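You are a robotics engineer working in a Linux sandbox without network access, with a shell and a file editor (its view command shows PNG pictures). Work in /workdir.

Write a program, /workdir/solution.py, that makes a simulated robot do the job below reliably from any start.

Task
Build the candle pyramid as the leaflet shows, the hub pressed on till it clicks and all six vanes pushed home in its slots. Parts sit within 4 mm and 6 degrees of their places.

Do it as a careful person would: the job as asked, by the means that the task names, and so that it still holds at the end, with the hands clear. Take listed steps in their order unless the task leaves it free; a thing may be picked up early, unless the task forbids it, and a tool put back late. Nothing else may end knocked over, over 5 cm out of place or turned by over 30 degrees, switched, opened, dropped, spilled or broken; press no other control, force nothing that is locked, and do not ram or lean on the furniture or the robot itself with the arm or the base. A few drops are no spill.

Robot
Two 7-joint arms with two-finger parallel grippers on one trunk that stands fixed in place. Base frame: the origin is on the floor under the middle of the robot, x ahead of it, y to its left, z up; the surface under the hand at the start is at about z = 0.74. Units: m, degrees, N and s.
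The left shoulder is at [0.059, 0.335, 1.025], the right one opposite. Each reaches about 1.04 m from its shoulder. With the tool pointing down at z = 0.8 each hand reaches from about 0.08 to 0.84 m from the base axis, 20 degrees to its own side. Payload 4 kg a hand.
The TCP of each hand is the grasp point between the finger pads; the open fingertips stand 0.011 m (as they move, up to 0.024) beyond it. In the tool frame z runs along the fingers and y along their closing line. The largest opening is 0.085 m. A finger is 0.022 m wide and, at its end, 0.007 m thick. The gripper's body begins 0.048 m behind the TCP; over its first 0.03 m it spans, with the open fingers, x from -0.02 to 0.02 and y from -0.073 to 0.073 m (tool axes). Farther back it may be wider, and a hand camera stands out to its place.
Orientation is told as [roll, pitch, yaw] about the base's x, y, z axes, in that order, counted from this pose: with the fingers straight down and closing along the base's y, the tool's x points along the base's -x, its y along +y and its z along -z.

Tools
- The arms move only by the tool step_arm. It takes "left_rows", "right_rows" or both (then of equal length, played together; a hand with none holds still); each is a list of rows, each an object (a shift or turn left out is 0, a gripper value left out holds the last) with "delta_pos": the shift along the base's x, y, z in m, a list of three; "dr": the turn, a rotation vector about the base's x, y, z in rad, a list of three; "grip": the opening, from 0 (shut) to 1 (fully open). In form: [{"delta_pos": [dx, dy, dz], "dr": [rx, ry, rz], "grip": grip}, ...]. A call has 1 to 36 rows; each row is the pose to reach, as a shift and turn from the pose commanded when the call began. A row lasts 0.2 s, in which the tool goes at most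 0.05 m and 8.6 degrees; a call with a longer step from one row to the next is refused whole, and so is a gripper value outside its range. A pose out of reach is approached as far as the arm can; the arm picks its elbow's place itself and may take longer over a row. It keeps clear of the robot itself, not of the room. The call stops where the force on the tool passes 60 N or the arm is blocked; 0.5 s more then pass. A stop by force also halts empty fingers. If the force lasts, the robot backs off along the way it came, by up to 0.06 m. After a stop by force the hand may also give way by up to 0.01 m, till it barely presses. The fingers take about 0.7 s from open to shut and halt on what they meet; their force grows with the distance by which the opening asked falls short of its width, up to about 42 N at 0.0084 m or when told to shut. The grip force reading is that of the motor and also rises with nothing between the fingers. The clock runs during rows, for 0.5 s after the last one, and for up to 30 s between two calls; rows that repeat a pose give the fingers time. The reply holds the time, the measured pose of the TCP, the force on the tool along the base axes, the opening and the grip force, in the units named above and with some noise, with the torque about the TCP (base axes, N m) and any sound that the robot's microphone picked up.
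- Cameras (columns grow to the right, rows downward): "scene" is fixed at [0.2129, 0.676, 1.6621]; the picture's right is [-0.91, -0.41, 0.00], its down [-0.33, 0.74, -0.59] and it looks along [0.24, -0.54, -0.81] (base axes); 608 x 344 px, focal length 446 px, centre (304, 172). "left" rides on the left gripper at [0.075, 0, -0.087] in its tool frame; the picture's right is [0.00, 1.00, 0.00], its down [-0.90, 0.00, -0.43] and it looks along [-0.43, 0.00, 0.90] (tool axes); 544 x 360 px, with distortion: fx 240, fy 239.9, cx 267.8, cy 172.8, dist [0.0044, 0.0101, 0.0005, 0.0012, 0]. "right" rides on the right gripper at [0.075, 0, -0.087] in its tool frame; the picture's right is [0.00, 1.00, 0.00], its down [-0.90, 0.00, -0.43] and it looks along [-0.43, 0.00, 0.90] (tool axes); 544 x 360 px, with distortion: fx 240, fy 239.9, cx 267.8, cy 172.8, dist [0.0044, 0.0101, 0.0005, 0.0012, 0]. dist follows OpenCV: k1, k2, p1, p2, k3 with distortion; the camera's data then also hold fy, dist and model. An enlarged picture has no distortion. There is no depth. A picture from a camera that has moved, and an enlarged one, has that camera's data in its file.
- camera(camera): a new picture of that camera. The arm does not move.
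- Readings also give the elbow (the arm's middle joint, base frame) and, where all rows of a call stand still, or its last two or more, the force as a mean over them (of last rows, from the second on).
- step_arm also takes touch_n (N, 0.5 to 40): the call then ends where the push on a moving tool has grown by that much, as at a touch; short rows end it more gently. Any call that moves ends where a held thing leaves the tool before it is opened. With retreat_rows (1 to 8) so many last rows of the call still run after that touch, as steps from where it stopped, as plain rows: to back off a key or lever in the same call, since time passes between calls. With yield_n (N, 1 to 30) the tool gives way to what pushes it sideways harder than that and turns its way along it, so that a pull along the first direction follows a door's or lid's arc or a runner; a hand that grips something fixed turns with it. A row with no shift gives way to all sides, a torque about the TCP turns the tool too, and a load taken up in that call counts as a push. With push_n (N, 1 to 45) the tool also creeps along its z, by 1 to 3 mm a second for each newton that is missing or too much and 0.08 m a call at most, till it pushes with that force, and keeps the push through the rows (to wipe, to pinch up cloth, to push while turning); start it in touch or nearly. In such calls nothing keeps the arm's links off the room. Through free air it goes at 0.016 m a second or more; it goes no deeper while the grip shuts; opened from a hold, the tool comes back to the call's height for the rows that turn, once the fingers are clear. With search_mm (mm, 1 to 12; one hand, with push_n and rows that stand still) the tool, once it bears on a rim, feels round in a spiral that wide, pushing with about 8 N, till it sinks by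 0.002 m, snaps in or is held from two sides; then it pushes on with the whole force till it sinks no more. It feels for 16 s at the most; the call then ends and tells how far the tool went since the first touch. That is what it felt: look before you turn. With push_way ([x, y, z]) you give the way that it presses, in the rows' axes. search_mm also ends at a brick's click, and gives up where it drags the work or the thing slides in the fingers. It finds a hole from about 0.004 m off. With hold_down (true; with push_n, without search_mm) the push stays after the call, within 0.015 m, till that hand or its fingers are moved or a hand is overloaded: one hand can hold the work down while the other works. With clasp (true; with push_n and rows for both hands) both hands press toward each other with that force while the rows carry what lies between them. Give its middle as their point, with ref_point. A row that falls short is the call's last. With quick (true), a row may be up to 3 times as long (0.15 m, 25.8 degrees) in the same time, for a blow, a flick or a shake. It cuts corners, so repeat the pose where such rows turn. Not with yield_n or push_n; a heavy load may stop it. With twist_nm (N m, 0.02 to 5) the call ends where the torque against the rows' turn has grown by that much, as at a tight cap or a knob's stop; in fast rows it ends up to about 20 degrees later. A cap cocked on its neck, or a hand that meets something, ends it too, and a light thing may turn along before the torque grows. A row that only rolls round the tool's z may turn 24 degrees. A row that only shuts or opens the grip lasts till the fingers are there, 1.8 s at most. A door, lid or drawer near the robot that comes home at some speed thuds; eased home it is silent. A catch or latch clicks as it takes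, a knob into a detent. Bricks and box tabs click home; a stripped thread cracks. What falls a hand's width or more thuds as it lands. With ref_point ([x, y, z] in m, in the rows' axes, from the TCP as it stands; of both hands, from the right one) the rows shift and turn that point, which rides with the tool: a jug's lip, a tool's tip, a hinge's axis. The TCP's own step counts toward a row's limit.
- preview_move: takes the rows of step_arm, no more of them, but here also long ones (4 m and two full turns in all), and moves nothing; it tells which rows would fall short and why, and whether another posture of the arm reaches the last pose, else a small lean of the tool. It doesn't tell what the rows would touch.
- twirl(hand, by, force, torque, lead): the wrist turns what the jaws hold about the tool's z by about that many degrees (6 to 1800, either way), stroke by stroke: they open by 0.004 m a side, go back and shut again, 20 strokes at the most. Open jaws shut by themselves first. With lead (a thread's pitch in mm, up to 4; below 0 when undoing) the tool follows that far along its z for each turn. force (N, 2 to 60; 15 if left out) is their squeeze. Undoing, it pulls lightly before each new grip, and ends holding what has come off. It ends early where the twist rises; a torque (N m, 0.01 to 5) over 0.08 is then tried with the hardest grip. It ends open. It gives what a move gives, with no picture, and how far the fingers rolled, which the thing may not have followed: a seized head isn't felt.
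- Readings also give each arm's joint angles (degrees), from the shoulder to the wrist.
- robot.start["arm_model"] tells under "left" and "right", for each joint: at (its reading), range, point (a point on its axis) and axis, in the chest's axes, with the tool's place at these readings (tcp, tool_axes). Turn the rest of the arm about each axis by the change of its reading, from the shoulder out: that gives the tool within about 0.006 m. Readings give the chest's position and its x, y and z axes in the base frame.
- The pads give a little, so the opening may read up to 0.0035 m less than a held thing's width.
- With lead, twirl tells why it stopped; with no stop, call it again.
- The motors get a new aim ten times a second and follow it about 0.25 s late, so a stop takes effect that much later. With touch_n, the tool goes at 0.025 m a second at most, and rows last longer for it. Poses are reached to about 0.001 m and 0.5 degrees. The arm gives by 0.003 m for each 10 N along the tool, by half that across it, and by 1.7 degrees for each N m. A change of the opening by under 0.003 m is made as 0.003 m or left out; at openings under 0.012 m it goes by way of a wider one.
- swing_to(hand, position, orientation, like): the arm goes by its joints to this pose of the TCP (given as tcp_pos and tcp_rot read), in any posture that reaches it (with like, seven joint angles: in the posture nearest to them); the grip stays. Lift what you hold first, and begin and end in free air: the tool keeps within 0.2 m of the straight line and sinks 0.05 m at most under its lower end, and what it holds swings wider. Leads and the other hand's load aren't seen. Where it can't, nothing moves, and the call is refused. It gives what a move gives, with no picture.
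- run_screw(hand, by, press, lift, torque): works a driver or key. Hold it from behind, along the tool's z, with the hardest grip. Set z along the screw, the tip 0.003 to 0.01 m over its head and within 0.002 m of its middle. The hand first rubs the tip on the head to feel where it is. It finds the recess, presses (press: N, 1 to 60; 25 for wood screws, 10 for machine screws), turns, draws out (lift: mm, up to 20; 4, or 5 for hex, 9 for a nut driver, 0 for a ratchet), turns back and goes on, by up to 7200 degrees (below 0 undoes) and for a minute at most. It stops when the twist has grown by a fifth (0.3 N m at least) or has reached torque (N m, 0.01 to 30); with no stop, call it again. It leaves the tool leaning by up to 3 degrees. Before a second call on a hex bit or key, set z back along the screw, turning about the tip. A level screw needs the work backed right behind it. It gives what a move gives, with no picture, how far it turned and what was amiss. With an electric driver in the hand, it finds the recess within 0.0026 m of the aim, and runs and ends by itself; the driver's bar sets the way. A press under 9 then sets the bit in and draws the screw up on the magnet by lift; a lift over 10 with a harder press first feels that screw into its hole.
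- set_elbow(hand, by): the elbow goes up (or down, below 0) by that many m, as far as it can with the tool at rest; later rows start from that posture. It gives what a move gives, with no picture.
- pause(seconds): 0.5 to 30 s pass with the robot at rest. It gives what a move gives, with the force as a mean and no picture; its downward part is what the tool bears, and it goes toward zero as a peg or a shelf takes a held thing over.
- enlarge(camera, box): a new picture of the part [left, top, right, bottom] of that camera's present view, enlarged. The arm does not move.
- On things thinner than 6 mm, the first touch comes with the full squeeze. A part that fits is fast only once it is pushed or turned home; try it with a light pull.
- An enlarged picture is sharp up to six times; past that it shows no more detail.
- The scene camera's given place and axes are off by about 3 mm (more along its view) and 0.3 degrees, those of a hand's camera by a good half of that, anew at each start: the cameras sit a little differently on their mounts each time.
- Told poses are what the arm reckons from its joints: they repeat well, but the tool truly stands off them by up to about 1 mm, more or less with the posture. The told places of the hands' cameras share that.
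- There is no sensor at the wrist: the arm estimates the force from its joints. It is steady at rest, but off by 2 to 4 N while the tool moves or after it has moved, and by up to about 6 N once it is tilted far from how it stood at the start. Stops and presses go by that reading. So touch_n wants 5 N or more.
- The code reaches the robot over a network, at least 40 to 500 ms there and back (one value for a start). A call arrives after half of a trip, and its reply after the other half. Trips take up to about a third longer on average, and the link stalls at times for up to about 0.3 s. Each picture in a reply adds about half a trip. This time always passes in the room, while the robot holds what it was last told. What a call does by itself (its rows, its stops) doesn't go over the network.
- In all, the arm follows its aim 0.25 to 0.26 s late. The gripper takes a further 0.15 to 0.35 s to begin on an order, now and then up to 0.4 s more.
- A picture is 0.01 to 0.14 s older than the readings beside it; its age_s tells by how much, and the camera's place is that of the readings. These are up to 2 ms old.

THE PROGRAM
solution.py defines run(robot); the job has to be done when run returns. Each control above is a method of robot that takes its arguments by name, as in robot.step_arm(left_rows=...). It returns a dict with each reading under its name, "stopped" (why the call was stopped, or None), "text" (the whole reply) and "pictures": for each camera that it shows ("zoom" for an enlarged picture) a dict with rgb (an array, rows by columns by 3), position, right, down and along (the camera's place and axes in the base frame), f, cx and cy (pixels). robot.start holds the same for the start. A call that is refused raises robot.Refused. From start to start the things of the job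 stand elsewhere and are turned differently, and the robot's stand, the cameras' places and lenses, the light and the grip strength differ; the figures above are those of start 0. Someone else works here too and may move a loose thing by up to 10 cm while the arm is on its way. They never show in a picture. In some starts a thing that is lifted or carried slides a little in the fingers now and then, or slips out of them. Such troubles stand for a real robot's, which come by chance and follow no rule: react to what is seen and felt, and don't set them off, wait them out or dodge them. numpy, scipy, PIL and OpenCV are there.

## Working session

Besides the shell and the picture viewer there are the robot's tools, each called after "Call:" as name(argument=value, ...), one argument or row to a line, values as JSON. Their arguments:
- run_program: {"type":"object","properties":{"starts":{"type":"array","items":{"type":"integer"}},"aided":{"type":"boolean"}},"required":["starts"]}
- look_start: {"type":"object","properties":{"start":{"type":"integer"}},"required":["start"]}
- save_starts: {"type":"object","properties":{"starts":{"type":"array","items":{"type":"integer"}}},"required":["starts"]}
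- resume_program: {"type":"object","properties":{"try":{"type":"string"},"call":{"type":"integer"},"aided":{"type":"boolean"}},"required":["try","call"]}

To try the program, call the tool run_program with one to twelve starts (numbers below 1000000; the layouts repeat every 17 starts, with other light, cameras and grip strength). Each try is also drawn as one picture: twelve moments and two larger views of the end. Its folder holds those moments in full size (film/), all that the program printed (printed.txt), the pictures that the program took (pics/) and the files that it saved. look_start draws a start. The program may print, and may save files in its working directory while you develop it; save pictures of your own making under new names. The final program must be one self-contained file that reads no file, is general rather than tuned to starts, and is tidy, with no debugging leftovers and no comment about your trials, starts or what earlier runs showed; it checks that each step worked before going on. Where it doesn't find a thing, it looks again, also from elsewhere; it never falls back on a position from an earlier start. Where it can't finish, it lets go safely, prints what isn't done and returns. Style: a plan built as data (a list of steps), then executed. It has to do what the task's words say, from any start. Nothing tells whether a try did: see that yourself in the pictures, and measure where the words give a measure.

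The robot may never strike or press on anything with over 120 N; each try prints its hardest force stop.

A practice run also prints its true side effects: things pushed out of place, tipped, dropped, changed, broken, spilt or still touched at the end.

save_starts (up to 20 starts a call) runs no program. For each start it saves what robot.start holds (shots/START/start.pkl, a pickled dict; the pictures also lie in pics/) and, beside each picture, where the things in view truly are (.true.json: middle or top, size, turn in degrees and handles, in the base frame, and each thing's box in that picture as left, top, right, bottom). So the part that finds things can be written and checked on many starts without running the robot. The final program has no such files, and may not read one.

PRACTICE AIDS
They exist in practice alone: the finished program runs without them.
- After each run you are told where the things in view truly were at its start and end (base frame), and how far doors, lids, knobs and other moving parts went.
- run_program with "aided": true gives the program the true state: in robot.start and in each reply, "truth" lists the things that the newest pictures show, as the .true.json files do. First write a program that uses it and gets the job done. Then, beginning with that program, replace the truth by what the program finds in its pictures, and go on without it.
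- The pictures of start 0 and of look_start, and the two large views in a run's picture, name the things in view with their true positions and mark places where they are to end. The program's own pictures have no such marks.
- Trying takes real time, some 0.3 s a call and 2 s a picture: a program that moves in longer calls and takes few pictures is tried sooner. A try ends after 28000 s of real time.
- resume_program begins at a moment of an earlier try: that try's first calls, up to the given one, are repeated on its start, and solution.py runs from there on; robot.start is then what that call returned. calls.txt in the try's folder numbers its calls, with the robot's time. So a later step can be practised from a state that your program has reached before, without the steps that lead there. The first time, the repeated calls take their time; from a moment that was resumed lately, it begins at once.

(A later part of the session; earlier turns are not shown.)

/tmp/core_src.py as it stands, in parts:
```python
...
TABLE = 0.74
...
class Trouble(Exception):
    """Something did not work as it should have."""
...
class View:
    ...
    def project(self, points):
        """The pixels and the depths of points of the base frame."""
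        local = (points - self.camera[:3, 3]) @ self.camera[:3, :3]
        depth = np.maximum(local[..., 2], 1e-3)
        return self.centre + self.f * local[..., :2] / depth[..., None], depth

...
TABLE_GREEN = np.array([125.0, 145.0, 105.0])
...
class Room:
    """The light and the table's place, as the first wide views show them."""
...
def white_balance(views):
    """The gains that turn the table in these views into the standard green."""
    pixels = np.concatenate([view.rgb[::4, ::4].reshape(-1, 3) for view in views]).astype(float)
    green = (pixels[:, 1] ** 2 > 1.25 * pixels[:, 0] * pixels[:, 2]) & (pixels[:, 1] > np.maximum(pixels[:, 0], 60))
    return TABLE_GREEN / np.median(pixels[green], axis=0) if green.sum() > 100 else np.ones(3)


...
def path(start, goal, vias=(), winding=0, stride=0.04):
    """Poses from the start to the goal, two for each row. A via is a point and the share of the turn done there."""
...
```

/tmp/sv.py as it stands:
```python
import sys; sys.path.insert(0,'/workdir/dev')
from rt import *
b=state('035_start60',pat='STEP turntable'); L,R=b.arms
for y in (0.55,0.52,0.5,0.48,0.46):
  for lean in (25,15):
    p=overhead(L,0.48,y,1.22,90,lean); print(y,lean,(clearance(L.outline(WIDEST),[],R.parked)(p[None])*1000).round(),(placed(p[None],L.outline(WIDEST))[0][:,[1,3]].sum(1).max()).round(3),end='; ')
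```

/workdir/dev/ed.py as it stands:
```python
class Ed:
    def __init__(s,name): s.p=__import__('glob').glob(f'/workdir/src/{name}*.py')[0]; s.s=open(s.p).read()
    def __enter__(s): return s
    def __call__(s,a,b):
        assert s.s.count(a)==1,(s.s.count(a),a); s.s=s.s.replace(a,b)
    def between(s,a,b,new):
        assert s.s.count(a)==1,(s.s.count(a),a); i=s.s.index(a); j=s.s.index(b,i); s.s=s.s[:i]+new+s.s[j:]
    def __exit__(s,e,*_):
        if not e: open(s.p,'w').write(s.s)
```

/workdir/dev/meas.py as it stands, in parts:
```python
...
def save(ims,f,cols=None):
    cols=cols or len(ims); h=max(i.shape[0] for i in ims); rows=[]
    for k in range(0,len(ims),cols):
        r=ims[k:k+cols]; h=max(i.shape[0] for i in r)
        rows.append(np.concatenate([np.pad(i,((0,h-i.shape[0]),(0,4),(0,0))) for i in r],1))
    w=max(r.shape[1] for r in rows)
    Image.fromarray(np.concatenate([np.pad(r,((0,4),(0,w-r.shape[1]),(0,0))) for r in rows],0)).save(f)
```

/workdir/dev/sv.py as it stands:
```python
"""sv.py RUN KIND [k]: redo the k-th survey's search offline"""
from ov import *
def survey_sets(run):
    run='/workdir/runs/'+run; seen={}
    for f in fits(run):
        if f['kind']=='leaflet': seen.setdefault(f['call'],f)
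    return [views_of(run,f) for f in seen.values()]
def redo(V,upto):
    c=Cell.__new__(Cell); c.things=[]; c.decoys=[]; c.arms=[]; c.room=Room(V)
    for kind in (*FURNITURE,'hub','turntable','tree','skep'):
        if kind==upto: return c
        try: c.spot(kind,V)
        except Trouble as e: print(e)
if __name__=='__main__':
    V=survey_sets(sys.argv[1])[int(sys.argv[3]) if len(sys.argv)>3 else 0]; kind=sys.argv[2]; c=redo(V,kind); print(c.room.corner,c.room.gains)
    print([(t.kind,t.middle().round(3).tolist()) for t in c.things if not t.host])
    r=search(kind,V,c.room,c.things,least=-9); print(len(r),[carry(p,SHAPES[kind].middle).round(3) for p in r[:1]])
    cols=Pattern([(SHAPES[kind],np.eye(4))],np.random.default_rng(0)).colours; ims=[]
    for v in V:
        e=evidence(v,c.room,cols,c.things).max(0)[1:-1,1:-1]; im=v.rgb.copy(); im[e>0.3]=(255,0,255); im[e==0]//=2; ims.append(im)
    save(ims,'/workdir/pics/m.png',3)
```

```bash
cd /workdir && cat src/s5_arms.py
```

```text
# ---------------------------------------------------------------- the arms and their paths

PARK_JOINTS = np.array([-20.0, 15.0, 0.0, 65.0, 0.0, 100.0, 80.0])
# How far each joint may go in a route; beyond that the shoulder winds itself up, or the elbow locks.
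TRAVEL = np.array([(-130, 130)] * 3 + [(15, 180)] + [(-180, 180)] * 3)
FAR = 0.04
TRUNK = Shape([block("trunk", (-300, 160), (-450, 450), (0, 910)), block("trunk", (-300, 60), (-450, 450), (910, 1400))]
              + [Lathe("trunk", [(900, 90), (1180, 90)], (60, y)) for y in (-333, 333)])


def hand_spheres(opening):
    """Spheres (x, y, z, radius) that fill the hand, its camera and the wrist. The fingers grow longer as they shut."""
    y, z = opening / 2 / MM, fingertip(max(opening - 0.014, 0)) / MM
    knuckle = [np.interp(y, (0, 23, 43), values) for values in ((56, 62, 65), (-63, -72, -83))]
    half = [(x, y + 3.7, z - back, 3.7) for x in (-7.3, 0, 7.3) for back in (3.7, 11, 19, 27, 34)]
    half += [(x, y + 9.5, z - back, 4.6) for x in (-4, 4) for back in (11, 19, 27, 35)]
    for first, last, x, radius in (((y + 8, z - 45), (13, -62), 12, 8), ((y + 22, z - 46), knuckle, 6, 12)):
        half += [(side * x, *place, radius) for side in (-1, 1) for place in np.linspace(first, last, 3)]
    half += [(0, 46, -82, 15), (0, 18, -80, 27), (8, 9, -58, 13), (-8, 9, -58, 13), (58, 26, -148, 27)]
    middle = [(80, 0, -97, 27), (55, 0, -115, 21), (58, 0, -148, 27), (-42, 0, -92, 21), (-42, 0, -110, 21)]
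    middle += [(0, 0, -back, np.interp(back, (170, 280), (42, 56))) for back in range(115, 320, 28)]
    return np.array(half + [(x, -y, z, r) for x, y, z, r in half] + middle) * MM


def load_spheres(shape, grip):
    """Points of a held thing as spheres in the tool's frame."""
    points = np.r_[shape.surface(max(0.006, shape.reach / 9))[0], shape.corners[::8]]
    return np.c_[carry(grip, points), np.full(len(points), MM)]


def placed(poses, spheres):
    """The spheres at each of the poses."""
    centres = spheres[:, :3] @ poses[:, :3, :3].transpose(0, 2, 1) + poses[:, None, :3, 3]
    return np.concatenate([centres, np.broadcast_to(spheres[:, 3:], centres.shape[:2] + (1,))], axis=2)


def box_gaps(low, high, corners):
    """The distances of boxes from the box round the corners."""
    outside = np.maximum(corners.min(axis=0) - high, low - corners.max(axis=0)).clip(0)
    return np.sqrt(np.einsum("...k,...k", outside, outside))


def gaps(spheres, things):
    """For each set of spheres the least gap to the table, the walls and the things, up to FAR."""
    centres, radii = spheres[..., :3], spheres[..., 3]
    low, high = (centres - radii[..., None]).min(axis=1), (centres + radii[..., None]).max(axis=1)
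    gap = np.min([low[:, 2] - TABLE, 0.92 - high[:, 0], 0.76 - high[:, 1], 0.76 + low[:, 1]], axis=0).clip(None, FAR)
    for thing in things:
        corners = thing.corners()
        sets = np.flatnonzero(box_gaps(low, high, corners) < gap.clip(1e-6))
        if not len(sets):
            continue
        owner, member = np.nonzero(box_gaps(centres[sets], centres[sets], corners) - radii[sets] < gap[sets, None].clip(0))
        owner = sets[owner]
        local, radius = carry(inverse(thing.pose), centres[owner, member]), radii[owner, member]
        for solid in thing.shape.solids if len(owner) else ():
            bound = box_gaps(local, local, solid.corners)
            close = bound - radius < gap[owner]
            if close.any():
                distance = np.maximum(solid.distance(local[close]), np.where(bound[close] > 0, bound[close], -1))
                np.minimum.at(gap, owner[close], distance - radius[close])
    return gap


def swing_and_twist(pose):
    """A tool's orientation as a lean from straight down and a turn about itself."""
    swing = unit(np.cross(-UP, pose[:3, 2])) * np.radians(angle(-UP, pose[:3, 2]))
    return swing, heading((spin(-swing) @ pose @ FINGERS_DOWN)[:3, 0])


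def path(start, goal, vias=(), winding=0, stride=0.04):
    """Poses from the start to the goal, two for each row. A via is a point and the share of the turn done there."""
    (swing, twist), (last_swing, last_twist) = swing_and_twist(start), swing_and_twist(goal)
    lean, roll = last_swing - swing, wrapped(last_twist - twist) + 360 * winding
    stations, steps = [np.r_[start[:3, 3], 0], *vias, np.r_[goal[:3, 3], 1]], []
    for a, b in zip(stations, stations[1:]):
        turning = (abs(roll) + np.degrees(length(lean))) * (b[3] - a[3])
        rows = int(np.ceil(max(length(b[:3] - a[:3]) / stride, turning / (200 * stride), 1e-6)))
        steps += [np.linspace(a, b, 2 * rows + 1)[1:], [b, b]]
    steps = np.concatenate(steps[:-1])
    poses = spins(swing + steps[:, 3:] * lean) @ spins(np.radians(twist + steps[:, 3:] * roll) * UP) @ FINGERS_DOWN
    poses[:, :3, 3] = steps[:, :3]
    return poses


class Arm:
    """One arm: its kinematics, its latest readings, and what it holds at which pose in the tool's frame."""

    def __init__(self, start, side):
        model, chest = start["arm_model"][side], shift(*start["chest position"])
        chest[:3, :3] = Rotation.from_matrix(np.transpose(start["chest axes"])).as_matrix()
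        tool = shift(*model["tcp"])
        tool[:3, :3] = Rotation.from_matrix(np.transpose(model["tool_axes"])).as_matrix()
        self.side, self.sign, self.tool = side, 1 if side == "left" else -1, chest @ tool
        self.zero, self.limits = np.radians(model["at"]), np.radians(np.clip(model["range"], *np.hsplit(TRAVEL, 2)))
        self.points, self.axes = carry(chest, model["point"]), unit(model["axis"]) @ chest[:3, :3].T
        self.twists = np.zeros((7, 4, 4))
        self.twists[:, :3, :3] = np.cross(np.eye(3), self.axes[:, None])
        self.twists[:, :3, 3] = np.cross(self.points, self.axes)
        self.park = self.posture(np.radians(PARK_JOINTS))[0]
        self.held, self.grip, self.width, self.camera_error = None, np.eye(4), 0.0, np.eye(4)
        self.read(start)
        self.parked = self.body_at(self.park, np.radians(PARK_JOINTS))
        self.lens = start["pictures"][side]
        self.mount = inverse(self.pose) @ camera_pose(self.lens)

    def read(self, reply):
        rotation = Rotation.from_euler("xyz", reply[self.side + "_tcp_rot"], degrees=True).as_rotvec()
        self.pose = moved(FINGERS_DOWN, reply[self.side + "_tcp_pos"], rotation)
        self.joints = np.radians(reply[self.side + "_joint angles"])
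        self.opening = float(np.clip(reply[self.side + "_gripper_width"], 0, WIDEST))
        self.force = np.array(reply[self.side + "_ft_force"])
        if self.held:
            self.held.pose = self.pose @ self.grip

    def posture(self, joints):
        """The tool's pose, and a point and the direction of each joint's axis."""
        change = (joints - self.zero)[:, None, None]
        links = np.eye(4) + np.sin(change) * self.twists + (1 - np.cos(change)) * (self.twists @ self.twists)
        for k in range(1, 7):
            links[k] = links[k - 1] @ links[k]
        points = (links[:, :3, :3] @ self.points[..., None])[..., 0] + links[:, :3, 3]
        return links[6] @ self.tool, points, (links[:, :3, :3] @ self.axes[..., None])[..., 0]

    def follow(self, joints, poses):
        """The last joint angles and the links' spheres along a path, or None where the arm cannot follow it."""
        tool, points, axes = self.posture(joints)
        low, high = np.minimum(self.limits[:, 0] + 0.09, joints), np.maximum(self.limits[:, 1] - 0.09, joints)
        track = []
        for pose in poses:
            turning = pose[:3, :3] @ tool[:3, :3].T
            error = np.concatenate([pose[:3, 3] - tool[:3, 3], (turning - turning.T)[[2, 0, 1], [1, 2, 0]] / 2])
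            lever = tool[:3, 3] - points
            slopes = np.hstack([axes[:, [1, 2, 0]] * lever[:, [2, 0, 1]] - axes[:, [2, 0, 1]] * lever[:, [1, 2, 0]], axes])
            joints = joints + slopes @ np.linalg.solve(slopes.T @ slopes + 1e-5 * np.eye(6), error)
            tool, points, axes = self.posture(joints)
            if (joints < low - 0.01).any() or (joints > high + 0.01).any() or length(pose[:3, 3] - tool[:3, 3]) > 0.01:
                return None
            track.append(points)
        return joints, self.link_spheres(np.array(track))

    @staticmethod
    def link_spheres(points):
        """Generous spheres round the upper arm and the forearm, for each set of joint points."""
        centres = np.concatenate([np.linspace(points[:, 2], points[:, 3], 4, axis=1),
                                  np.linspace(points[:, 3], points[:, 5], 6, axis=1)], axis=1)
        return np.concatenate([centres, np.full(centres.shape[:2] + (1,), 0.065)], axis=2)

    def outline(self, opening=None):
        """The spheres of the hand and of what it holds, in the tool's frame."""
        hand = hand_spheres(self.opening if opening is None else opening)
        return np.r_[hand, load_spheres(self.held.shape, self.grip)] if self.held else hand

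    def body_at(self, pose, joints):
        """The spheres of the whole arm."""
        links = self.link_spheres(self.posture(joints)[1][None])
        return np.concatenate([placed(pose[None], self.outline()), links], axis=1)[0]

    def body(self):
        return self.body_at(self.pose, self.joints)

    def strain(self, poses):
        """How awkward tool poses are for this arm with its elbow up: 0 is easy, above 3 hardly possible."""
        shoulder, elbow, wrist = self.points[[1, 3, 5]]
        upper, fore, along = length(elbow - shoulder), length(wrist - elbow), poses[:, :3, 2]
        wrists = poses[:, :3, 3] - along * length(self.tool[:3, 3] - wrist)
        out, reach = unit(wrists - shoulder), np.linalg.norm(wrists - shoulder, axis=1, keepdims=True)
        cosine = np.clip((upper ** 2 + reach ** 2 - fore ** 2) / (2 * upper * reach), -1, 1)
        elbows = shoulder + upper * (cosine * out + np.sqrt(1 - cosine ** 2) * unit(UP - out * out[:, 2:]))
        forearm = unit(wrists - elbows)
        bend = np.degrees(np.arccos(np.clip(np.sum(forearm * along, axis=1), -1, 1)))
        roll = np.degrees(np.arctan2(np.sum(forearm * poses[:, :3, 1], axis=1), np.sum(forearm * poses[:, :3, 0], axis=1)))
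        return (np.maximum((reach[:, 0] - 0.5) / 0.2, (0.5 - reach[:, 0]) / 0.22) ** 6
                + np.maximum((bend - 65) / 42, (65 - bend) / 54) ** 6 + np.exp(-((180 - np.abs(roll)) / 20) ** 2) * 3
                + (np.maximum(0.1 - self.sign * wrists[:, 1], 0) / 0.3) ** 2 + 0.5 * (1 + along[:, 2]))


class Route:
    """A path that an arm can follow, in shorter rows where it is tight, the joint angles at its end, and its cost."""

    def __init__(self, poses, gap, joints, cost):
        self.rows = [pose for k, pose in enumerate(poses) if k % 2 or gap[max(k - 2, 0):k + 3].min() < 0.018] + [poses[-1]]
        self.joints, self.cost = joints, cost


def between_bodies(spheres, body):
    """For each set of spheres the least gap to another body of spheres, up to twice FAR."""
    gap = np.full(len(spheres), 2 * FAR)
    reach = np.r_[body[:, :3] - body[:, 3:], body[:, :3] + body[:, 3:]]
    owner, member = np.nonzero(box_gaps(spheres[..., :3], spheres[..., :3], reach) - spheres[..., 3] < 2 * FAR)
    near = spheres[owner, member]
    np.minimum.at(gap, owner, (cdist(body[:, :3], near[:, :3]) - body[:, 3:]).min(axis=0) - near[:, 3])
    return gap


def way_clear(pose, room):
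    """The point nearby that best takes the tool out of a tight place."""
    shifts = np.array([(0, 0, 0), -0.05 * pose[:3, 2]] + [(x, y, 0.01) for x, y in ring(0.04, 12)])
    gap = room(np.array([moved(pose, by * share) for by in shifts for share in (0.2, 0.5, 1)])).reshape(-1, 3)
    worth = np.where(gap.min(axis=1) > gap[0, 0] - MM, gap[:, 2].clip(None, 0.03), -1)
    return pose[:3, 3] + shifts[worth.argmax()] * (worth.max() > worth[0] + 0.006)


def clearance(outline, things, other):
    """A function that gives the room round a hand at each of some poses."""
    things, other = [*things, Thing("trunk", np.eye(4), TRUNK)], other[other[:, 3] > 0.004]
    chosen = (outline[:, 3] > 0.01) | (np.arange(len(outline)) % 2 == 0)

    def room(poses):
        spheres = placed(poses, outline)
        return np.minimum(gaps(spheres, things), between_bodies(spheres[:, chosen], other) - 0.008)

    return room


def find_route(arm, start, joints, goal, outline, things, other):
    """The best of some paths that keep the arm and its load off the things and off the other arm's body."""
    room, other = clearance(outline, things, other), other[other[:, 3] > 0.004]
    ends, rng, ways = room(np.array([start, goal])), np.random.default_rng(0), [[]]
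    least = np.maximum(ends - 0.003, np.minimum(ends - 0.0005, 0.001))
    slope, a, b = np.maximum(0.04, -least / 0.12), way_clear(start, room), way_clear(goal, room)
    leave = [np.r_[a, 0]] * (length(a - start[:3, 3]) > 0)
    arrive = [np.r_[b, 1]] * (length(b - goal[:3, 3]) > 0)
    for level in np.arange(max(a[2], b[2]), max(a[2], b[2], 1.2) + 0.05, 0.045):
        first, last = np.r_[a[:2], level, 0], np.r_[b[:2], level, 1]
        inner = np.r_[0.38, (a[1] + b[1]) / 2 + 0.08 * arm.sign, level, 0.5]
        for middle in ([], [inner], [inner * [1, 1, 1, 0], inner * [1, 1, 1, 2]]):
            ways.append([*leave, first, *middle, last, *arrive])
    detours = []
    for _ in range(30):
        first, last = np.r_[a + UP * rng.uniform(0, 0.22), 0], np.r_[b + UP * rng.uniform(0, 0.22), 1]
        inner = np.r_[rng.uniform(0.3, 0.7), (a[1] + b[1]) / 2 + rng.normal(0, 0.15), rng.uniform(0.9, 1.2), rng.random()]
        detours.append([*leave, first, inner, last, *arrive])
    roll = wrapped(swing_and_twist(goal)[1] - swing_and_twist(start)[1])
    for choice in (ways, detours):
        paths = [path(start, goal, vias, winding) for winding in (0, -np.sign(roll)) for vias in choice]
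        best, failures = None, 0
        for poses in sorted(paths, key=len):
            if failures > 14 or (best and best.cost < 0.01 * len(poses)):
                break
            steps = np.diff(poses[:, :3], axis=0, prepend=start[None, :3]) * [0.1, 0.1, 0.1, 1]
            gone = np.cumsum(np.linalg.norm(steps, axis=(1, 2)))
            needed = np.minimum(least[0] + slope[0] * gone, least[1] + slope[1] * (gone[-1] - gone)).clip(None, 0.012)
            gap = room(poses)
            cost = 0.01 * len(poses) + 0.06 * np.sum((1 - gap / FAR) ** 2)
            if (gap < needed).any() or (best and cost >= best.cost):
                continue
            followed = arm.follow(joints, poses)
            if followed and gaps(followed[1], things).min() > 0.005 and between_bodies(followed[1], other).min() > 0.01:
                best = Route(poses, gap, followed[0], cost)
            else:
                failures += 1
        if best:
            return best
    return None
```

```bash
cd /workdir/dev && cat ds.py; cat ov.py; cat > wb.py <<'E'
from sv import *
V=survey_sets(sys.argv[1])[0]
r=Room(V); print(r.corner,r.gains)
ims=[]
for v in V:
    p=v.rgb.astype(float); g=(p[...,1]**2>1.25*p[...,0]*p[...,2])&(p[...,1]>np.maximum(p[...,0],60))
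    im=v.rgb.copy(); ims.append(v.rgb); im[g]=(255,0,255); ims.append(im)
save(ims[:4]+ims[-4:],'/workdir/pics/m.png',4)
E
python3 wb.py 035_start65
```

```text
"""survey datasets: sets() yields (name, views, gains, truth)"""
from ov import *
def survey_views(run):
    run='/workdir/runs/'+run; st=pickle.load(open(sorted(glob.glob(run+'/state_*.pkl'),key=lambda f:int(f.split('_')[-1][:-4]))[0],'rb'))
    V=views_of(run,[f for f in fits(run) if f['kind']=='base'][0])
    for v in V: v.camera=v.told@st['arms'][v.side=='right']['camera_error']
    return V
def sets(only=None):
    for name in [f'008_start{s}' for s in range(17,26)]+[f'020_start{s}' for s in (11,12,13,14,15,16,2,3)]:
        s=int(name.split('start')[1])
        if only and s not in only: continue
        V=dataset(s)[2] if name[:3]=='008' else survey_views(name)
        yield name,V,{h:white_balance([v for v in V if v.side==h]) for h in('left','right')},truth(s%17)
"""ov.py RUN [calls or kinds...]: overlays of logged fits -> pics/m.png"""
from lib import *
from PIL import Image
_ix={}
def pic_of(run,d):
    if run not in _ix:
        F=sorted(glob.glob(run+'/pics/*_zoom.json'),key=lambda f:int(os.path.basename(f).split('_')[0])); J=[json.load(open(f)) for f in F]
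        _ix[run]=F,np.array([[*(np.array(j['position'])*1e4),j['f'],j['cx'],j['cy']] for j in J])
    F,A=_ix[run]; k=np.abs(A-[*(d['told'][:3,3]*1e4),d['f'],*(d['centre']+.5)]).sum(1).argmin()
    return np.array(Image.open(F[k][:-4]+'png').convert('RGB'))
def views_of(run,f):
    out=[]
    for d in f['views']:
        rgb=pic_of(run,d)
        T=d['told']; v=View(dict(rgb=rgb,position=T[:3,3],right=T[:3,0],down=T[:3,1],along=T[:3,2],f=d['f'],cx=d['centre'][0]+.5,cy=d['centre'][1]+.5),d['side'],np.eye(4),[Thing('hand',p,hand_shape(o)) for p,o in d.get('hands') or [(d['tool'],d['opening'])]]); v.camera=d['camera']; v.n=d['n']; out.append(v)
    return out
def fits(run): return pickle.load(open(run+'/fits.pkl','rb'))
def others_of(f): return [Thing(k,p) for k,p in f['others']]
if __name__=='__main__':
    run='/workdir/runs/'+sys.argv[1]; ims=[]; cols=3
    for f in fits(run):
        if (str(f['call']) in sys.argv[2:] or f['kind'] in sys.argv[2:]) and len(f['views'])<=4:
            for v in views_of(run,f):
                im=draw(v,[(SHAPES[f['kind']],f['pose'])],others_of(f)); cv2.putText(im,f"{v.n} {f['kind']} {f['q']:.2f}",(4,16),0,0.55,(255,255,255),2); ims.append(im)
    save(ims[:16],'/workdir/pics/m.png',3 if len(ims)<10 else 4)
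def zooms(run):
    """the enlarged pictures of a run, in the order taken, with the log's call numbers"""
    import re
    F=sorted(glob.glob(run+'/pics/*_zoom.png'),key=lambda f:int(os.path.basename(f).split('_')[0]))
    calls=[int(l.split()[0].rstrip(':.')) for l in open(run+'/calls.txt') if 'enlarge' in l]
    return dict(zip(calls,F))
[ 0.385 -0.505] {'left': array([1.1161, 1.1328, 1.1413]), 'right': array([0.7716, 0.8101, 0.6863])}
```

View /workdir/pics/m.png

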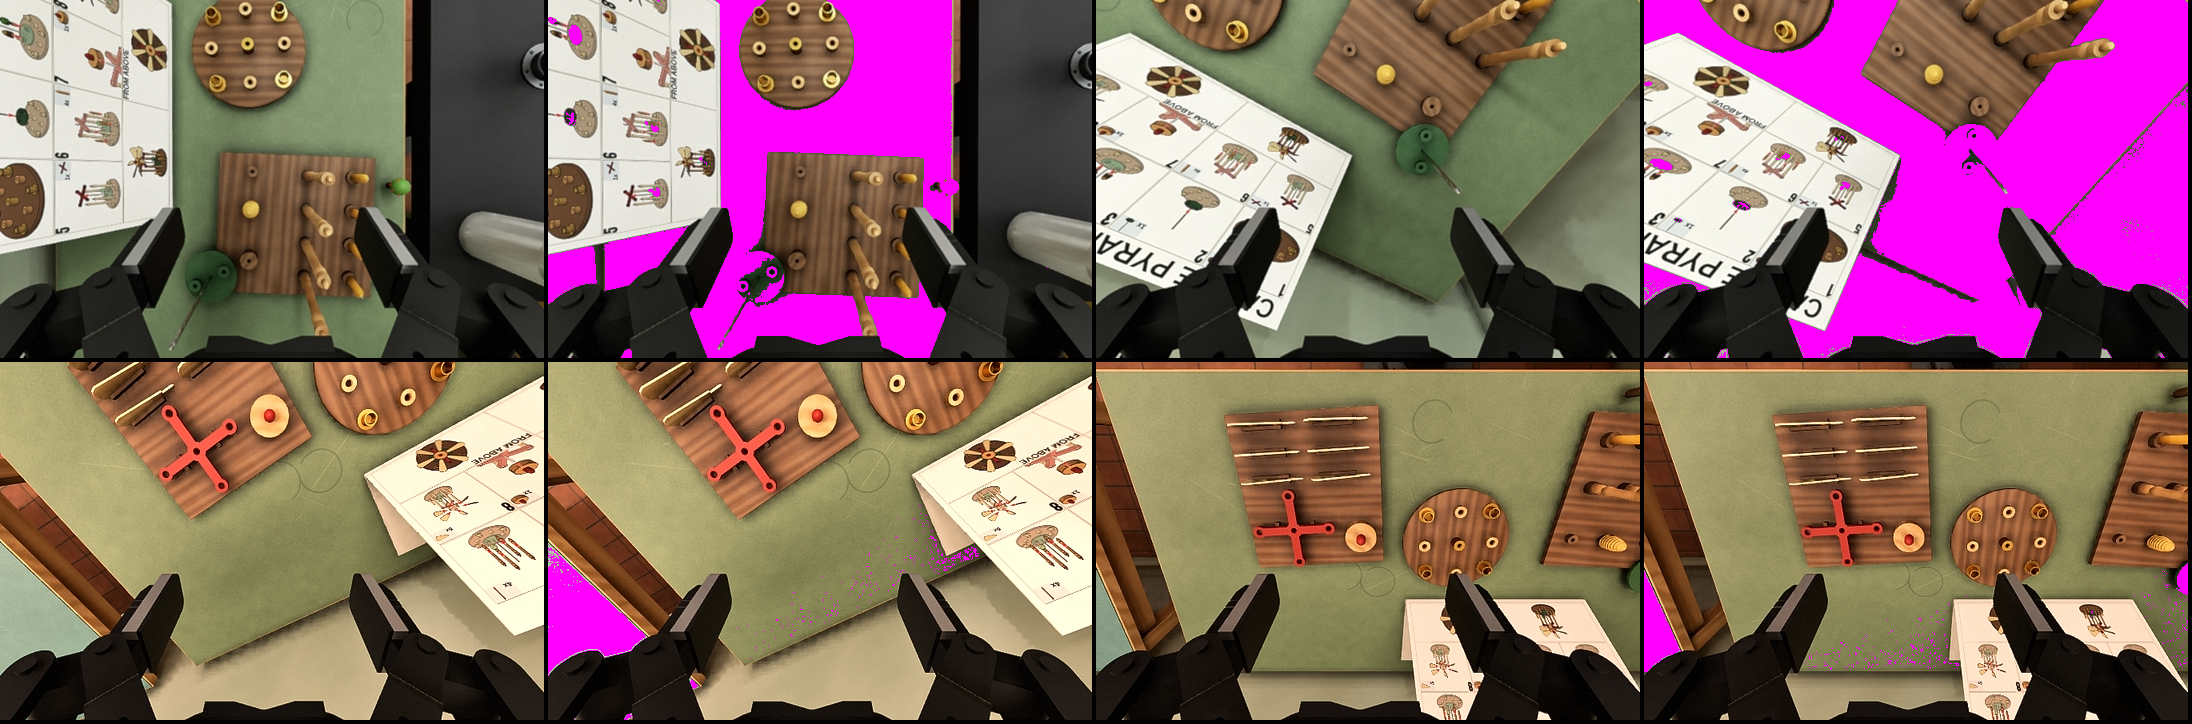

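```bash
cd /workdir/dev && cat > wb2.py <<'E'
from sv import *
def wb(views):
    spots = np.array([(x / 100, y / 100, TABLE) for x in range(28, 85) for y in range(-60, 61)])
    colours = []
    for view in views:
        pixels, depth = view.project(spots)
        u, v = np.rint(pixels[(depth > 0) & np.all((pixels > 0) & (pixels < view.size - 1), axis=1)]).astype(int).T
        colours.append(cv2.blur(view.rgb, (3, 3))[v, u])
    colours = np.concatenate(colours).astype(float)
    colours = colours[colours[:, 1] > 60]
    greenness = np.log(colours + 10) @ [-1, 2, -1]
    m=greenness > np.percentile(greenness, [10, 85]).mean()
    return TABLE_GREEN / np.median(colours[m], axis=0), m.mean(), np.percentile(greenness, [10, 85])
for run in sorted(glob.glob('/workdir/runs/0[23]*_start*')):
    run=os.path.basename(run)
    try: V=survey_sets(run)[0]
    except Exception as e: continue
    o=[]
    for s in('left','right'):
        W=[v for v in V if v.side==s]; a=white_balance(W); b,m,p=wb(W); o.append('%s %s %.2f %s'%(a.round(2),(b/a).round(2),m,p.round(2)))
    print(run,len(V),*o,Room(V).corner.round(3))
E
python3 wb2.py 2>&1 | sed -E 's/ +/ /g'
```

```text
020_start11 6 [1.02 1.04 1.06] [0.98 0.98 0.99] 0.60 [0.01 0.47] [0.93 0.95 0.93] [1.02 1.03 1.05] 0.60 [0.01 0.44] [ 0.265 -0.675]
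020_start12 6 [1.13 1.11 1.12] [0.99 0.99 1. ] 0.57 [0.01 0.48] [0.95 0.95 0.91] [1.02 1.03 1.05] 0.59 [0. 0.43] [ 0.265 -0.615]
020_start13 6 [1.03 1.01 1.01] [1.03 1.02 1.05] 0.63 [0.02 0.5 ] [1.07 1.04 1. ] [1.08 1.08 1.11] 0.50 [0.03 0.46] [ 0.215 -0.735]
020_start14 6 [1.17 1.17 1.19] [1.02 1.02 1.04] 0.53 [0.04 0.49] [0.8 0.81 0.8 ] [1.04 1.04 1.07] 0.58 [0.01 0.45] [ 0.215 -0.675]
020_start15 6 [1.04 1.06 1.06] [0.98 0.99 1. ] 0.56 [0. 0.45] [0.85 0.9 0.9 ] [1. 1.03 1.04] 0.59 [-0.02 0.4 ] [ 0.265 -0.625]
020_start16 6 [1.07 1.07 1.05] [0.95 0.96 0.97] 0.59 [0.02 0.46] [0.84 0.87 0.85] [1.01 1.02 1.04] 0.62 [0. 0.42] [ 0.265 -0.625]
020_start2 6 [1.23 1.21 1.21] [0.95 0.96 0.97] 0.58 [0.02 0.46] [0.93 0.92 0.88] [1.02 1.01 1.03] 0.63 [0.02 0.46] [ 0.265 -0.625]
020_start3 6 [1.16 1.16 1.15] [1.04 1.02 1.06] 0.56 [0.03 0.49] [0.98 0.97 0.92] [1.05 1.05 1.08] 0.56 [0. 0.44] [ 0.215 -0.675]
024_start26 6 [1.03 1.05 1.09] [0.95 0.96 0.97] 0.56 [0.04 0.49] [0.93 0.94 0.91] [1.02 1.02 1.03] 0.63 [0.02 0.44] [ 0.265 -0.625]
024_start27 6 [1.25 1.24 1.22] [1.05 1.04 1.06] 0.61 [0.03 0.5 ] [0.95 0.96 0.88] [1.06 1.06 1.08] 0.55 [-0.03 0.41] [ 0.215 -0.725]
024_start28 6 [1.08 1.12 1.18] [0.97 0.97 0.98] 0.60 [0.01 0.46] [1.09 1.07 1.02] [1.03 1.02 1.04] 0.61 [0.03 0.46] [ 0.265 -0.675]
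024_start29 6 [1.25 1.22 1.19] [0.99 1. 1.01] 0.59 [0.01 0.46] [1.03 1.01 0.99] [1. 1.02 1.04] 0.58 [0.05 0.47] [ 0.265 -0.625]
024_start30 6 [1.04 1.07 1.07] [1.03 1.02 1.04] 0.63 [0.01 0.46] [1.06 1.07 1.04] [1.06 1.06 1.09] 0.51 [-0.02 0.42] [ 0.215 -0.725]
024_start33 6 [1.19 1.16 1.13] [0.95 0.96 0.97] 0.60 [0.01 0.45] [0.87 0.89 0.85] [1.01 1.03 1.03] 0.63 [0. 0.41] [ 0.265 -0.625]
024_start35 6 [0.94 0.98 1. ] [1.03 1.02 1.04] 0.55 [0. 0.46] [0.87 0.92 0.93] [1.05 1.05 1.08] 0.52 [0.01 0.42] [ 0.215 -0.675]
024_start40 6 [1.17 1.21 1.21] [1. 0.98 1.01] 0.61 [0.01 0.47] [0.84 0.88 0.88] [1.05 1.04 1.06] 0.52 [0.01 0.44] [ 0.265 -0.775]
030_start41 6 [1.11 1.08 1.06] [1.01 0.99 1.01] 0.60 [0.02 0.49] [1.03 1.07 1.06] [1.05 1.05 1.08] 0.52 [0. 0.42] [ 0.265 -0.725]
030_start42 6 [1.12 1.16 1.21] [0.99 1. 1.01] 0.60 [0.01 0.46] [0.96 0.94 0.88] [1.02 1.02 1.04] 0.60 [0.03 0.44] [ 0.265 -0.675]
030_start43 6 [1.08 1.12 1.09] [0.95 0.94 0.97] 0.57 [0.01 0.46] [1.03 0.98 0.95] [0.98 1. 1.01] 0.63 [0.04 0.48] [ 0.265 -0.625]
030_start44 6 [1.2 1.22 1.21] [1.05 1.03 1.07] 0.61 [0.02 0.48] [1.09 1.05 0.83] [0.9 0.92 0.91] 0.55 [-0.19 0.25] [ 0.215 -0.725]
030_start45 6 [1.1 1.11 1.13] [0.97 0.97 0.99] 0.60 [0.03 0.48] [0.88 0.88 0.88] [1.03 1.02 1.03] 0.59 [0.03 0.46] [ 0.265 -0.675]
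030_start46 6 [1.05 1.07 1.11] [0.99 1. 1.01] 0.57 [0.02 0.48] [1.04 0.99 0.95] [0.99 1.02 1.04] 0.59 [0.04 0.46] [ 0.265 -0.625]
030_start47 6 [1.02 1.07 1.13] [1.03 1.03 1.04] 0.63 [0.01 0.47] [0.89 0.93 0.91] [1.09 1.08 1.12] 0.51 [-0. 0.43] [ 0.215 -0.725]
030_start48 6 [1.25 1.2 1.18] [1.03 1.02 1.03] 0.54 [0.04 0.51] [1.12 1.07 1.04] [1.06 1.05 1.08] 0.59 [0.03 0.48] [ 0.215 -0.675]
031_start42 6 [1.12 1.16 1.21] [1. 1. 1.01] 0.60 [0.01 0.46] [0.96 0.94 0.88] [1.02 1.02 1.04] 0.60 [0.03 0.44] [ 0.265 -0.675]
031_start45 6 [1.1 1.11 1.13] [0.97 0.97 0.99] 0.60 [0.03 0.48] [0.88 0.88 0.87] [1.02 1.02 1.04] 0.59 [0.03 0.46] [ 0.265 -0.675]
031_start46 6 [1.05 1.07 1.11] [0.99 1. 1.01] 0.57 [0.02 0.48] [1.04 0.99 0.95] [1. 1.03 1.05] 0.58 [0.04 0.46] [ 0.265 -0.625]
031_start47 6 [1.02 1.07 1.13] [1.03 1.03 1.04] 0.63 [0.01 0.47] [0.89 0.93 0.91] [1.09 1.07 1.12] 0.51 [-0. 0.43] [ 0.215 -0.725]
031_start48 6 [1.25 1.2 1.18] [1.02 1.02 1.03] 0.54 [0.04 0.51] [1.12 1.07 1.04] [1.06 1.06 1.09] 0.59 [0.03 0.48] [ 0.215 -0.675]
031_start49 6 [1.14 1.15 1.21] [0.98 0.98 0.99] 0.57 [0.03 0.48] [0.95 1.04 1.08] [1.02 1.03 1.04] 0.60 [-0.01 0.41] [ 0.265 -0.625]
031_start50 6 [1.04 1.04 1.03] [0.94 0.94 0.94] 0.59 [0.02 0.47] [0.91 0.9 0.88] [1.01 1.03 1.03] 0.62 [0.04 0.45] [ 0.265 -0.625]
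031_start51 6 [1.33 1.26 1.24] [0.99 0.98 1. ] 0.54 [0.04 0.5 ] [0.95 0.98 1. ] [1.01 1.02 1.04] 0.58 [0.01 0.45] [ 0.265 -0.625]
032_start1 6 [1.02 1.07 1.11] [1.03 1.02 1.06] 0.55 [0.02 0.48] [1.05 1.06 1.04] [1.04 1.05 1.07] 0.51 [0.01 0.44] [ 0.215 -0.675]
032_start10 6 [1.24 1.23 1.25] [1.04 1.02 1.05] 0.60 [0.04 0.52] [0.93 0.93 0.92] [1.06 1.05 1.09] 0.55 [0.04 0.49] [ 0.215 -0.725]
032_start3 6 [1.16 1.16 1.15] [1.03 1.02 1.06] 0.56 [0.03 0.49] [0.98 0.97 0.92] [1.05 1.05 1.08] 0.56 [0. 0.44] [ 0.215 -0.675]
032_start6 6 [1.15 1.18 1.21] [1.03 1.01 1.05] 0.61 [0.04 0.5 ] [0.9 0.94 0.94] [1.05 1.05 1.08] 0.51 [0. 0.43] [ 0.265 -0.775]
033_start1 6 [1.02 1.07 1.11] [1.03 1.02 1.06] 0.55 [0.02 0.48] [1.05 1.06 1.04] [1.04 1.05 1.07] 0.51 [0.01 0.44] [ 0.215 -0.675]
033_start10 6 [1.24 1.22 1.24] [1.03 1.03 1.06] 0.60 [0.04 0.52] [0.93 0.92 0.91] [1.06 1.05 1.08] 0.55 [0.04 0.49] [ 0.215 -0.725]
033_start3 6 [1.16 1.16 1.15] [1.03 1.02 1.06] 0.56 [0.03 0.49] [0.98 0.97 0.92] [1.05 1.05 1.08] 0.56 [0. 0.44] [ 0.215 -0.675]
033_start6 6 [1.15 1.18 1.21] [1.03 1.01 1.05] 0.61 [0.04 0.5 ] [0.9 0.94 0.94] [1.05 1.05 1.08] 0.51 [0. 0.43] [ 0.265 -0.775]
034_start52 6 [0.97 1.04 1.06] [1.03 1.03 1.06] 0.55 [0.01 0.46] [1.03 1.04 1.03] [1.03 1.05 1.07] 0.52 [0.01 0.43] [ 0.215 -0.675]
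034_start53 6 [1.13 1.16 1.18] [0.95 0.96 0.97] 0.58 [-0.01 0.44] [0.92 0.95 0.95] [1.02 1.02 1.04] 0.63 [0.03 0.45] [ 0.265 -0.625]
034_start54 6 [1.13 1.1 1.04] [1.01 1. 1.01] 0.55 [-0.01 0.44] [0.86 0.9 0.86] [1.05 1.05 1.08] 0.55 [-0.01 0.41] [ 0.215 -0.675]
034_start55 6 [1.12 1.24 1.46] [1.02 1.03 1.03] 0.54 [0.04 0.5 ] [1.11 1.04 1. ] [1.09 1.08 1.11] 0.56 [0.04 0.49] [ 0.215 -0.675]
034_start56 6 [1.12 1.15 1.19] [1.06 1.05 1.06] 0.59 [0.02 0.48] [0.86 0.89 0.88] [1.1 1.09 1.13] 0.53 [0.03 0.46] [ 0.215 -0.725]
034_start57 6 [1.14 1.12 1.11] [1. 0.99 1. ] 0.61 [0.02 0.47] [0.98 0.98 0.97] [1.03 1.03 1.05] 0.52 [0.02 0.46] [ 0.265 -0.775]
034_start58 6 [1.01 1.01 0.98] [0.93 0.92 0.96] 0.59 [0.03 0.5 ] [0.91 0.95 0.95] [1.03 1.03 1.06] 0.51 [0.01 0.43] [ 0.265 -0.725]
034_start59 6 [1.11 1.11 1.08] [0.97 0.96 0.99] 0.59 [0.03 0.47] [1.18 1.21 1.21] [1. 1.01 1.04] 0.62 [0.03 0.45] [ 0.265 -0.675]
035_start60 6 [1.15 1.14 1.18] [0.96 0.97 0.97] 0.57 [0.04 0.49] [0.93 0.94 0.94] [1.02 1.02 1.04] 0.62 [0.03 0.46] [ 0.265 -0.625]
035_start61 6 [0.82 0.83 0.81] [1.04 1.02 1.05] 0.60 [0. 0.48] [0.82 0.84 0.83] [1.07 1.07 1.1 ] 0.55 [0.01 0.44] [ 0.215 -0.725]
035_start62 6 [1.52 1.48 1.5 ] [0.98 0.98 0.99] 0.65 [0.06 0.5 ] [0.68 0.7 0.67] [1.02 1.02 1.03] 0.60 [0. 0.42] [ 0.265 -0.675]
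035_start63 6 [1.3 1.28 1.28] [0.96 0.97 1. ] 0.59 [0.04 0.49] [1.04 1.03 0.99] [0.99 1.01 1.03] 0.60 [0.01 0.44] [ 0.265 -0.625]
035_start64 6 [1.03 1.06 1.05] [1.03 1.01 1.03] 0.63 [-0.01 0.45] [0.87 0.87 0.82] [1.1 1.09 1.11] 0.50 [-0.01 0.42] [ 0.215 -0.725]
035_start65 6 [1.12 1.13 1.14] [1.03 1.02 1.05] 0.53 [0.03 0.48] [0.77 0.81 0.69] [1.12 1.28 1.68] 0.59 [-0.05 0.39] [ 0.385 -0.505]
035_start66 6 [0.98 1.01 1.02] [0.96 0.97 0.98] 0.57 [0.02 0.46] [0.85 0.87 0.85] [0.99 1.02 1.03] 0.59 [-0. 0.42] [ 0.265 -0.625]
035_start67 6 [1.11 1.1 1.11] [0.96 0.97 0.98] 0.59 [0.02 0.46] [0.86 0.91 0.9 ] [1.02 1.03 1.04] 0.62 [0.01 0.41] [ 0.265 -0.625]
```

```bash
cd /workdir/dev && cat > e6.py <<'E'
from ed import Ed
with Ed('s4') as r:
    r('TABLE_GREEN = np.array([125.0, 145.0, 105.0])','TABLE_GREEN = np.array([123.0, 143.0, 101.0])')
    r('''    """The gains that turn the table in these views into the standard green."""
    pixels = np.concatenate([view.rgb[::4, ::4].reshape(-1, 3) for view in views]).astype(float)
    green = (pixels[:, 1] ** 2 > 1.25 * pixels[:, 0] * pixels[:, 2]) & (pixels[:, 1] > np.maximum(pixels[:, 0], 60))
    return TABLE_GREEN / np.median(pixels[green], axis=0) if green.sum() > 100 else np.ones(3)
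''','''    """The gains that turn the greener half of what these views show at the table's place into the standard green."""
    spots, colours = np.array([(x / 100, y / 100, TABLE) for x in range(28, 85) for y in range(-60, 61)]), [np.zeros((0, 3))]
    for view in views:
        pixels, depth = view.project(spots)
        u, v = pixels[(depth > 0) & np.all((pixels > 0) & (pixels < view.size), axis=1)].astype(int).T
        colours.append(cv2.blur(view.rgb, (3, 3))[v, u])
    colours = np.concatenate(colours)
    colours = colours[colours[:, 1] > 45]
    if len(colours) < 100:
        raise Trouble("the table is not to be seen")
    greenness = np.log(colours + 10) @ [-1, 2, -1]
    return TABLE_GREEN / np.median(colours[greenness > np.percentile(greenness, [10, 85]).mean()], axis=0)
''')
with Ed('s6') as r:
    r('SURVEY = [(0.48, 0.55,','SURVEY = [(0.48, 0.52,')
E
python3 e6.py; grep -n "class Trouble" -A3 ../src/*.py; python3 sv.py 035_start62 hub; cat lib.py | head -40
```

```text
../src/s1_geometry.py:26:class Trouble(Exception):
../src/s1_geometry.py-27-    """Something did not work as it should have."""
../src/s1_geometry.py-28-
../src/s1_geometry.py-29-
[ 0.265 -0.675] {'left': array([1.4819, 1.4444, 1.4429]), 'right': array([0.6833, 0.701 , 0.6689])}
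[('leaflet', [0.84, -0.034, 0.869]), ('post tray', [0.499, 0.325, 0.756]), ('vane tray', [0.441, -0.293, 0.753]), ('base', [0.539, -0.013, 0.758])]
0 []
import glob,pickle,json,sys,time,os
sys.path.insert(0,'/workdir/dev')
_src=''.join(open(f).read() for f in sorted(glob.glob('/workdir/src/s*.py')))
open('/tmp/core_src.py','w').write(_src)
exec(compile(_src,'/tmp/core_src.py','exec'))
def note(*a): pass
from meas import load,save,ortho
np.set_printoptions(precision=4,suppress=True,linewidth=170)
CAMERA = shift(0.075, 0, -0.087) @ turn('y', -25.5) @ turn('z', 90)
def pview(pic,opening=0.085,corr=np.eye(4)):
    v=View(pic,None,corr,[]); v.hands=[Thing("hand",v.told@inverse(CAMERA),hand_shape(opening))]; return v
def draw(view,items,others=(),scale=1):
    im=cv2.resize(view.rgb,None,fx=scale,fy=scale,interpolation=cv2.INTER_CUBIC)
    for it in items:
        shape,pose=it[:2]
        s=Scan(view,shape,pose,[o for o in others if o.pose is not pose],0.0012)
        if not len(s.step): continue
        m,w,wd=edge_equations([s],np.zeros((len(s.step),1)),np.zeros(1),0.00017)
        for p,ok in zip(s.pixels,(w>0.08)&(abs(m)<2*wd)):
            cv2.circle(im,tuple(np.rint(((p+0.5)*scale-0.5)*16).astype(int)),16,(0,255,255) if ok else (255,0,255),-1,cv2.LINE_AA,4)
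    return im
def show(T): return f"{T[:3,3]*1000} z={T[:3,2]} yaw={heading(T[:3,0]):.2f}"
def truth(s):
    th={}
    for c in ['scene','left','right']:
        for t in json.load(open(f'/workdir/shots/{s}/pics/000_{c}.true.json'))['things']: th[(t['name'],tuple(t['centre']))]=t
    return list(th.values())
def dataset(s):
    f=f'/tmp/ds{s}.pkl'
    d=pickle.load(open(f'/workdir/runs/008_start{s}/data.pkl','rb')); tr=truth(s%17)
    b=[t for t in tr if t['name']=='pyramid base'][0]
    V={h:[pview(x[3]) for x in d if x[1]==h and x[0]=='cal'] for h in('left','right')}
    if not os.path.exists(f): pickle.dump(mounting_errors(upright(b['centre'][0],b['centre'][1],TABLE,b['yaw']),V),open(f,'wb'))
    T,E=pickle.load(open(f,'rb'))
    S=[]
    for x in d:
        if x[0]=='survey': v=pview(x[3],corr=E[x[1]]); v.side=x[1]; S.append(v)
    return T,E,S,tr
def vortho(v,T,ur,vr,res,grid=0.01,lab=2):
    c=dict(rgb=v.rgb,position=v.camera[:3,3],right=v.camera[:3,0],down=v.camera[:3,1],along=v.camera[:3,2],f=v.f,cx=v.centre[0]+.5,cy=v.centre[1]+.5)
```

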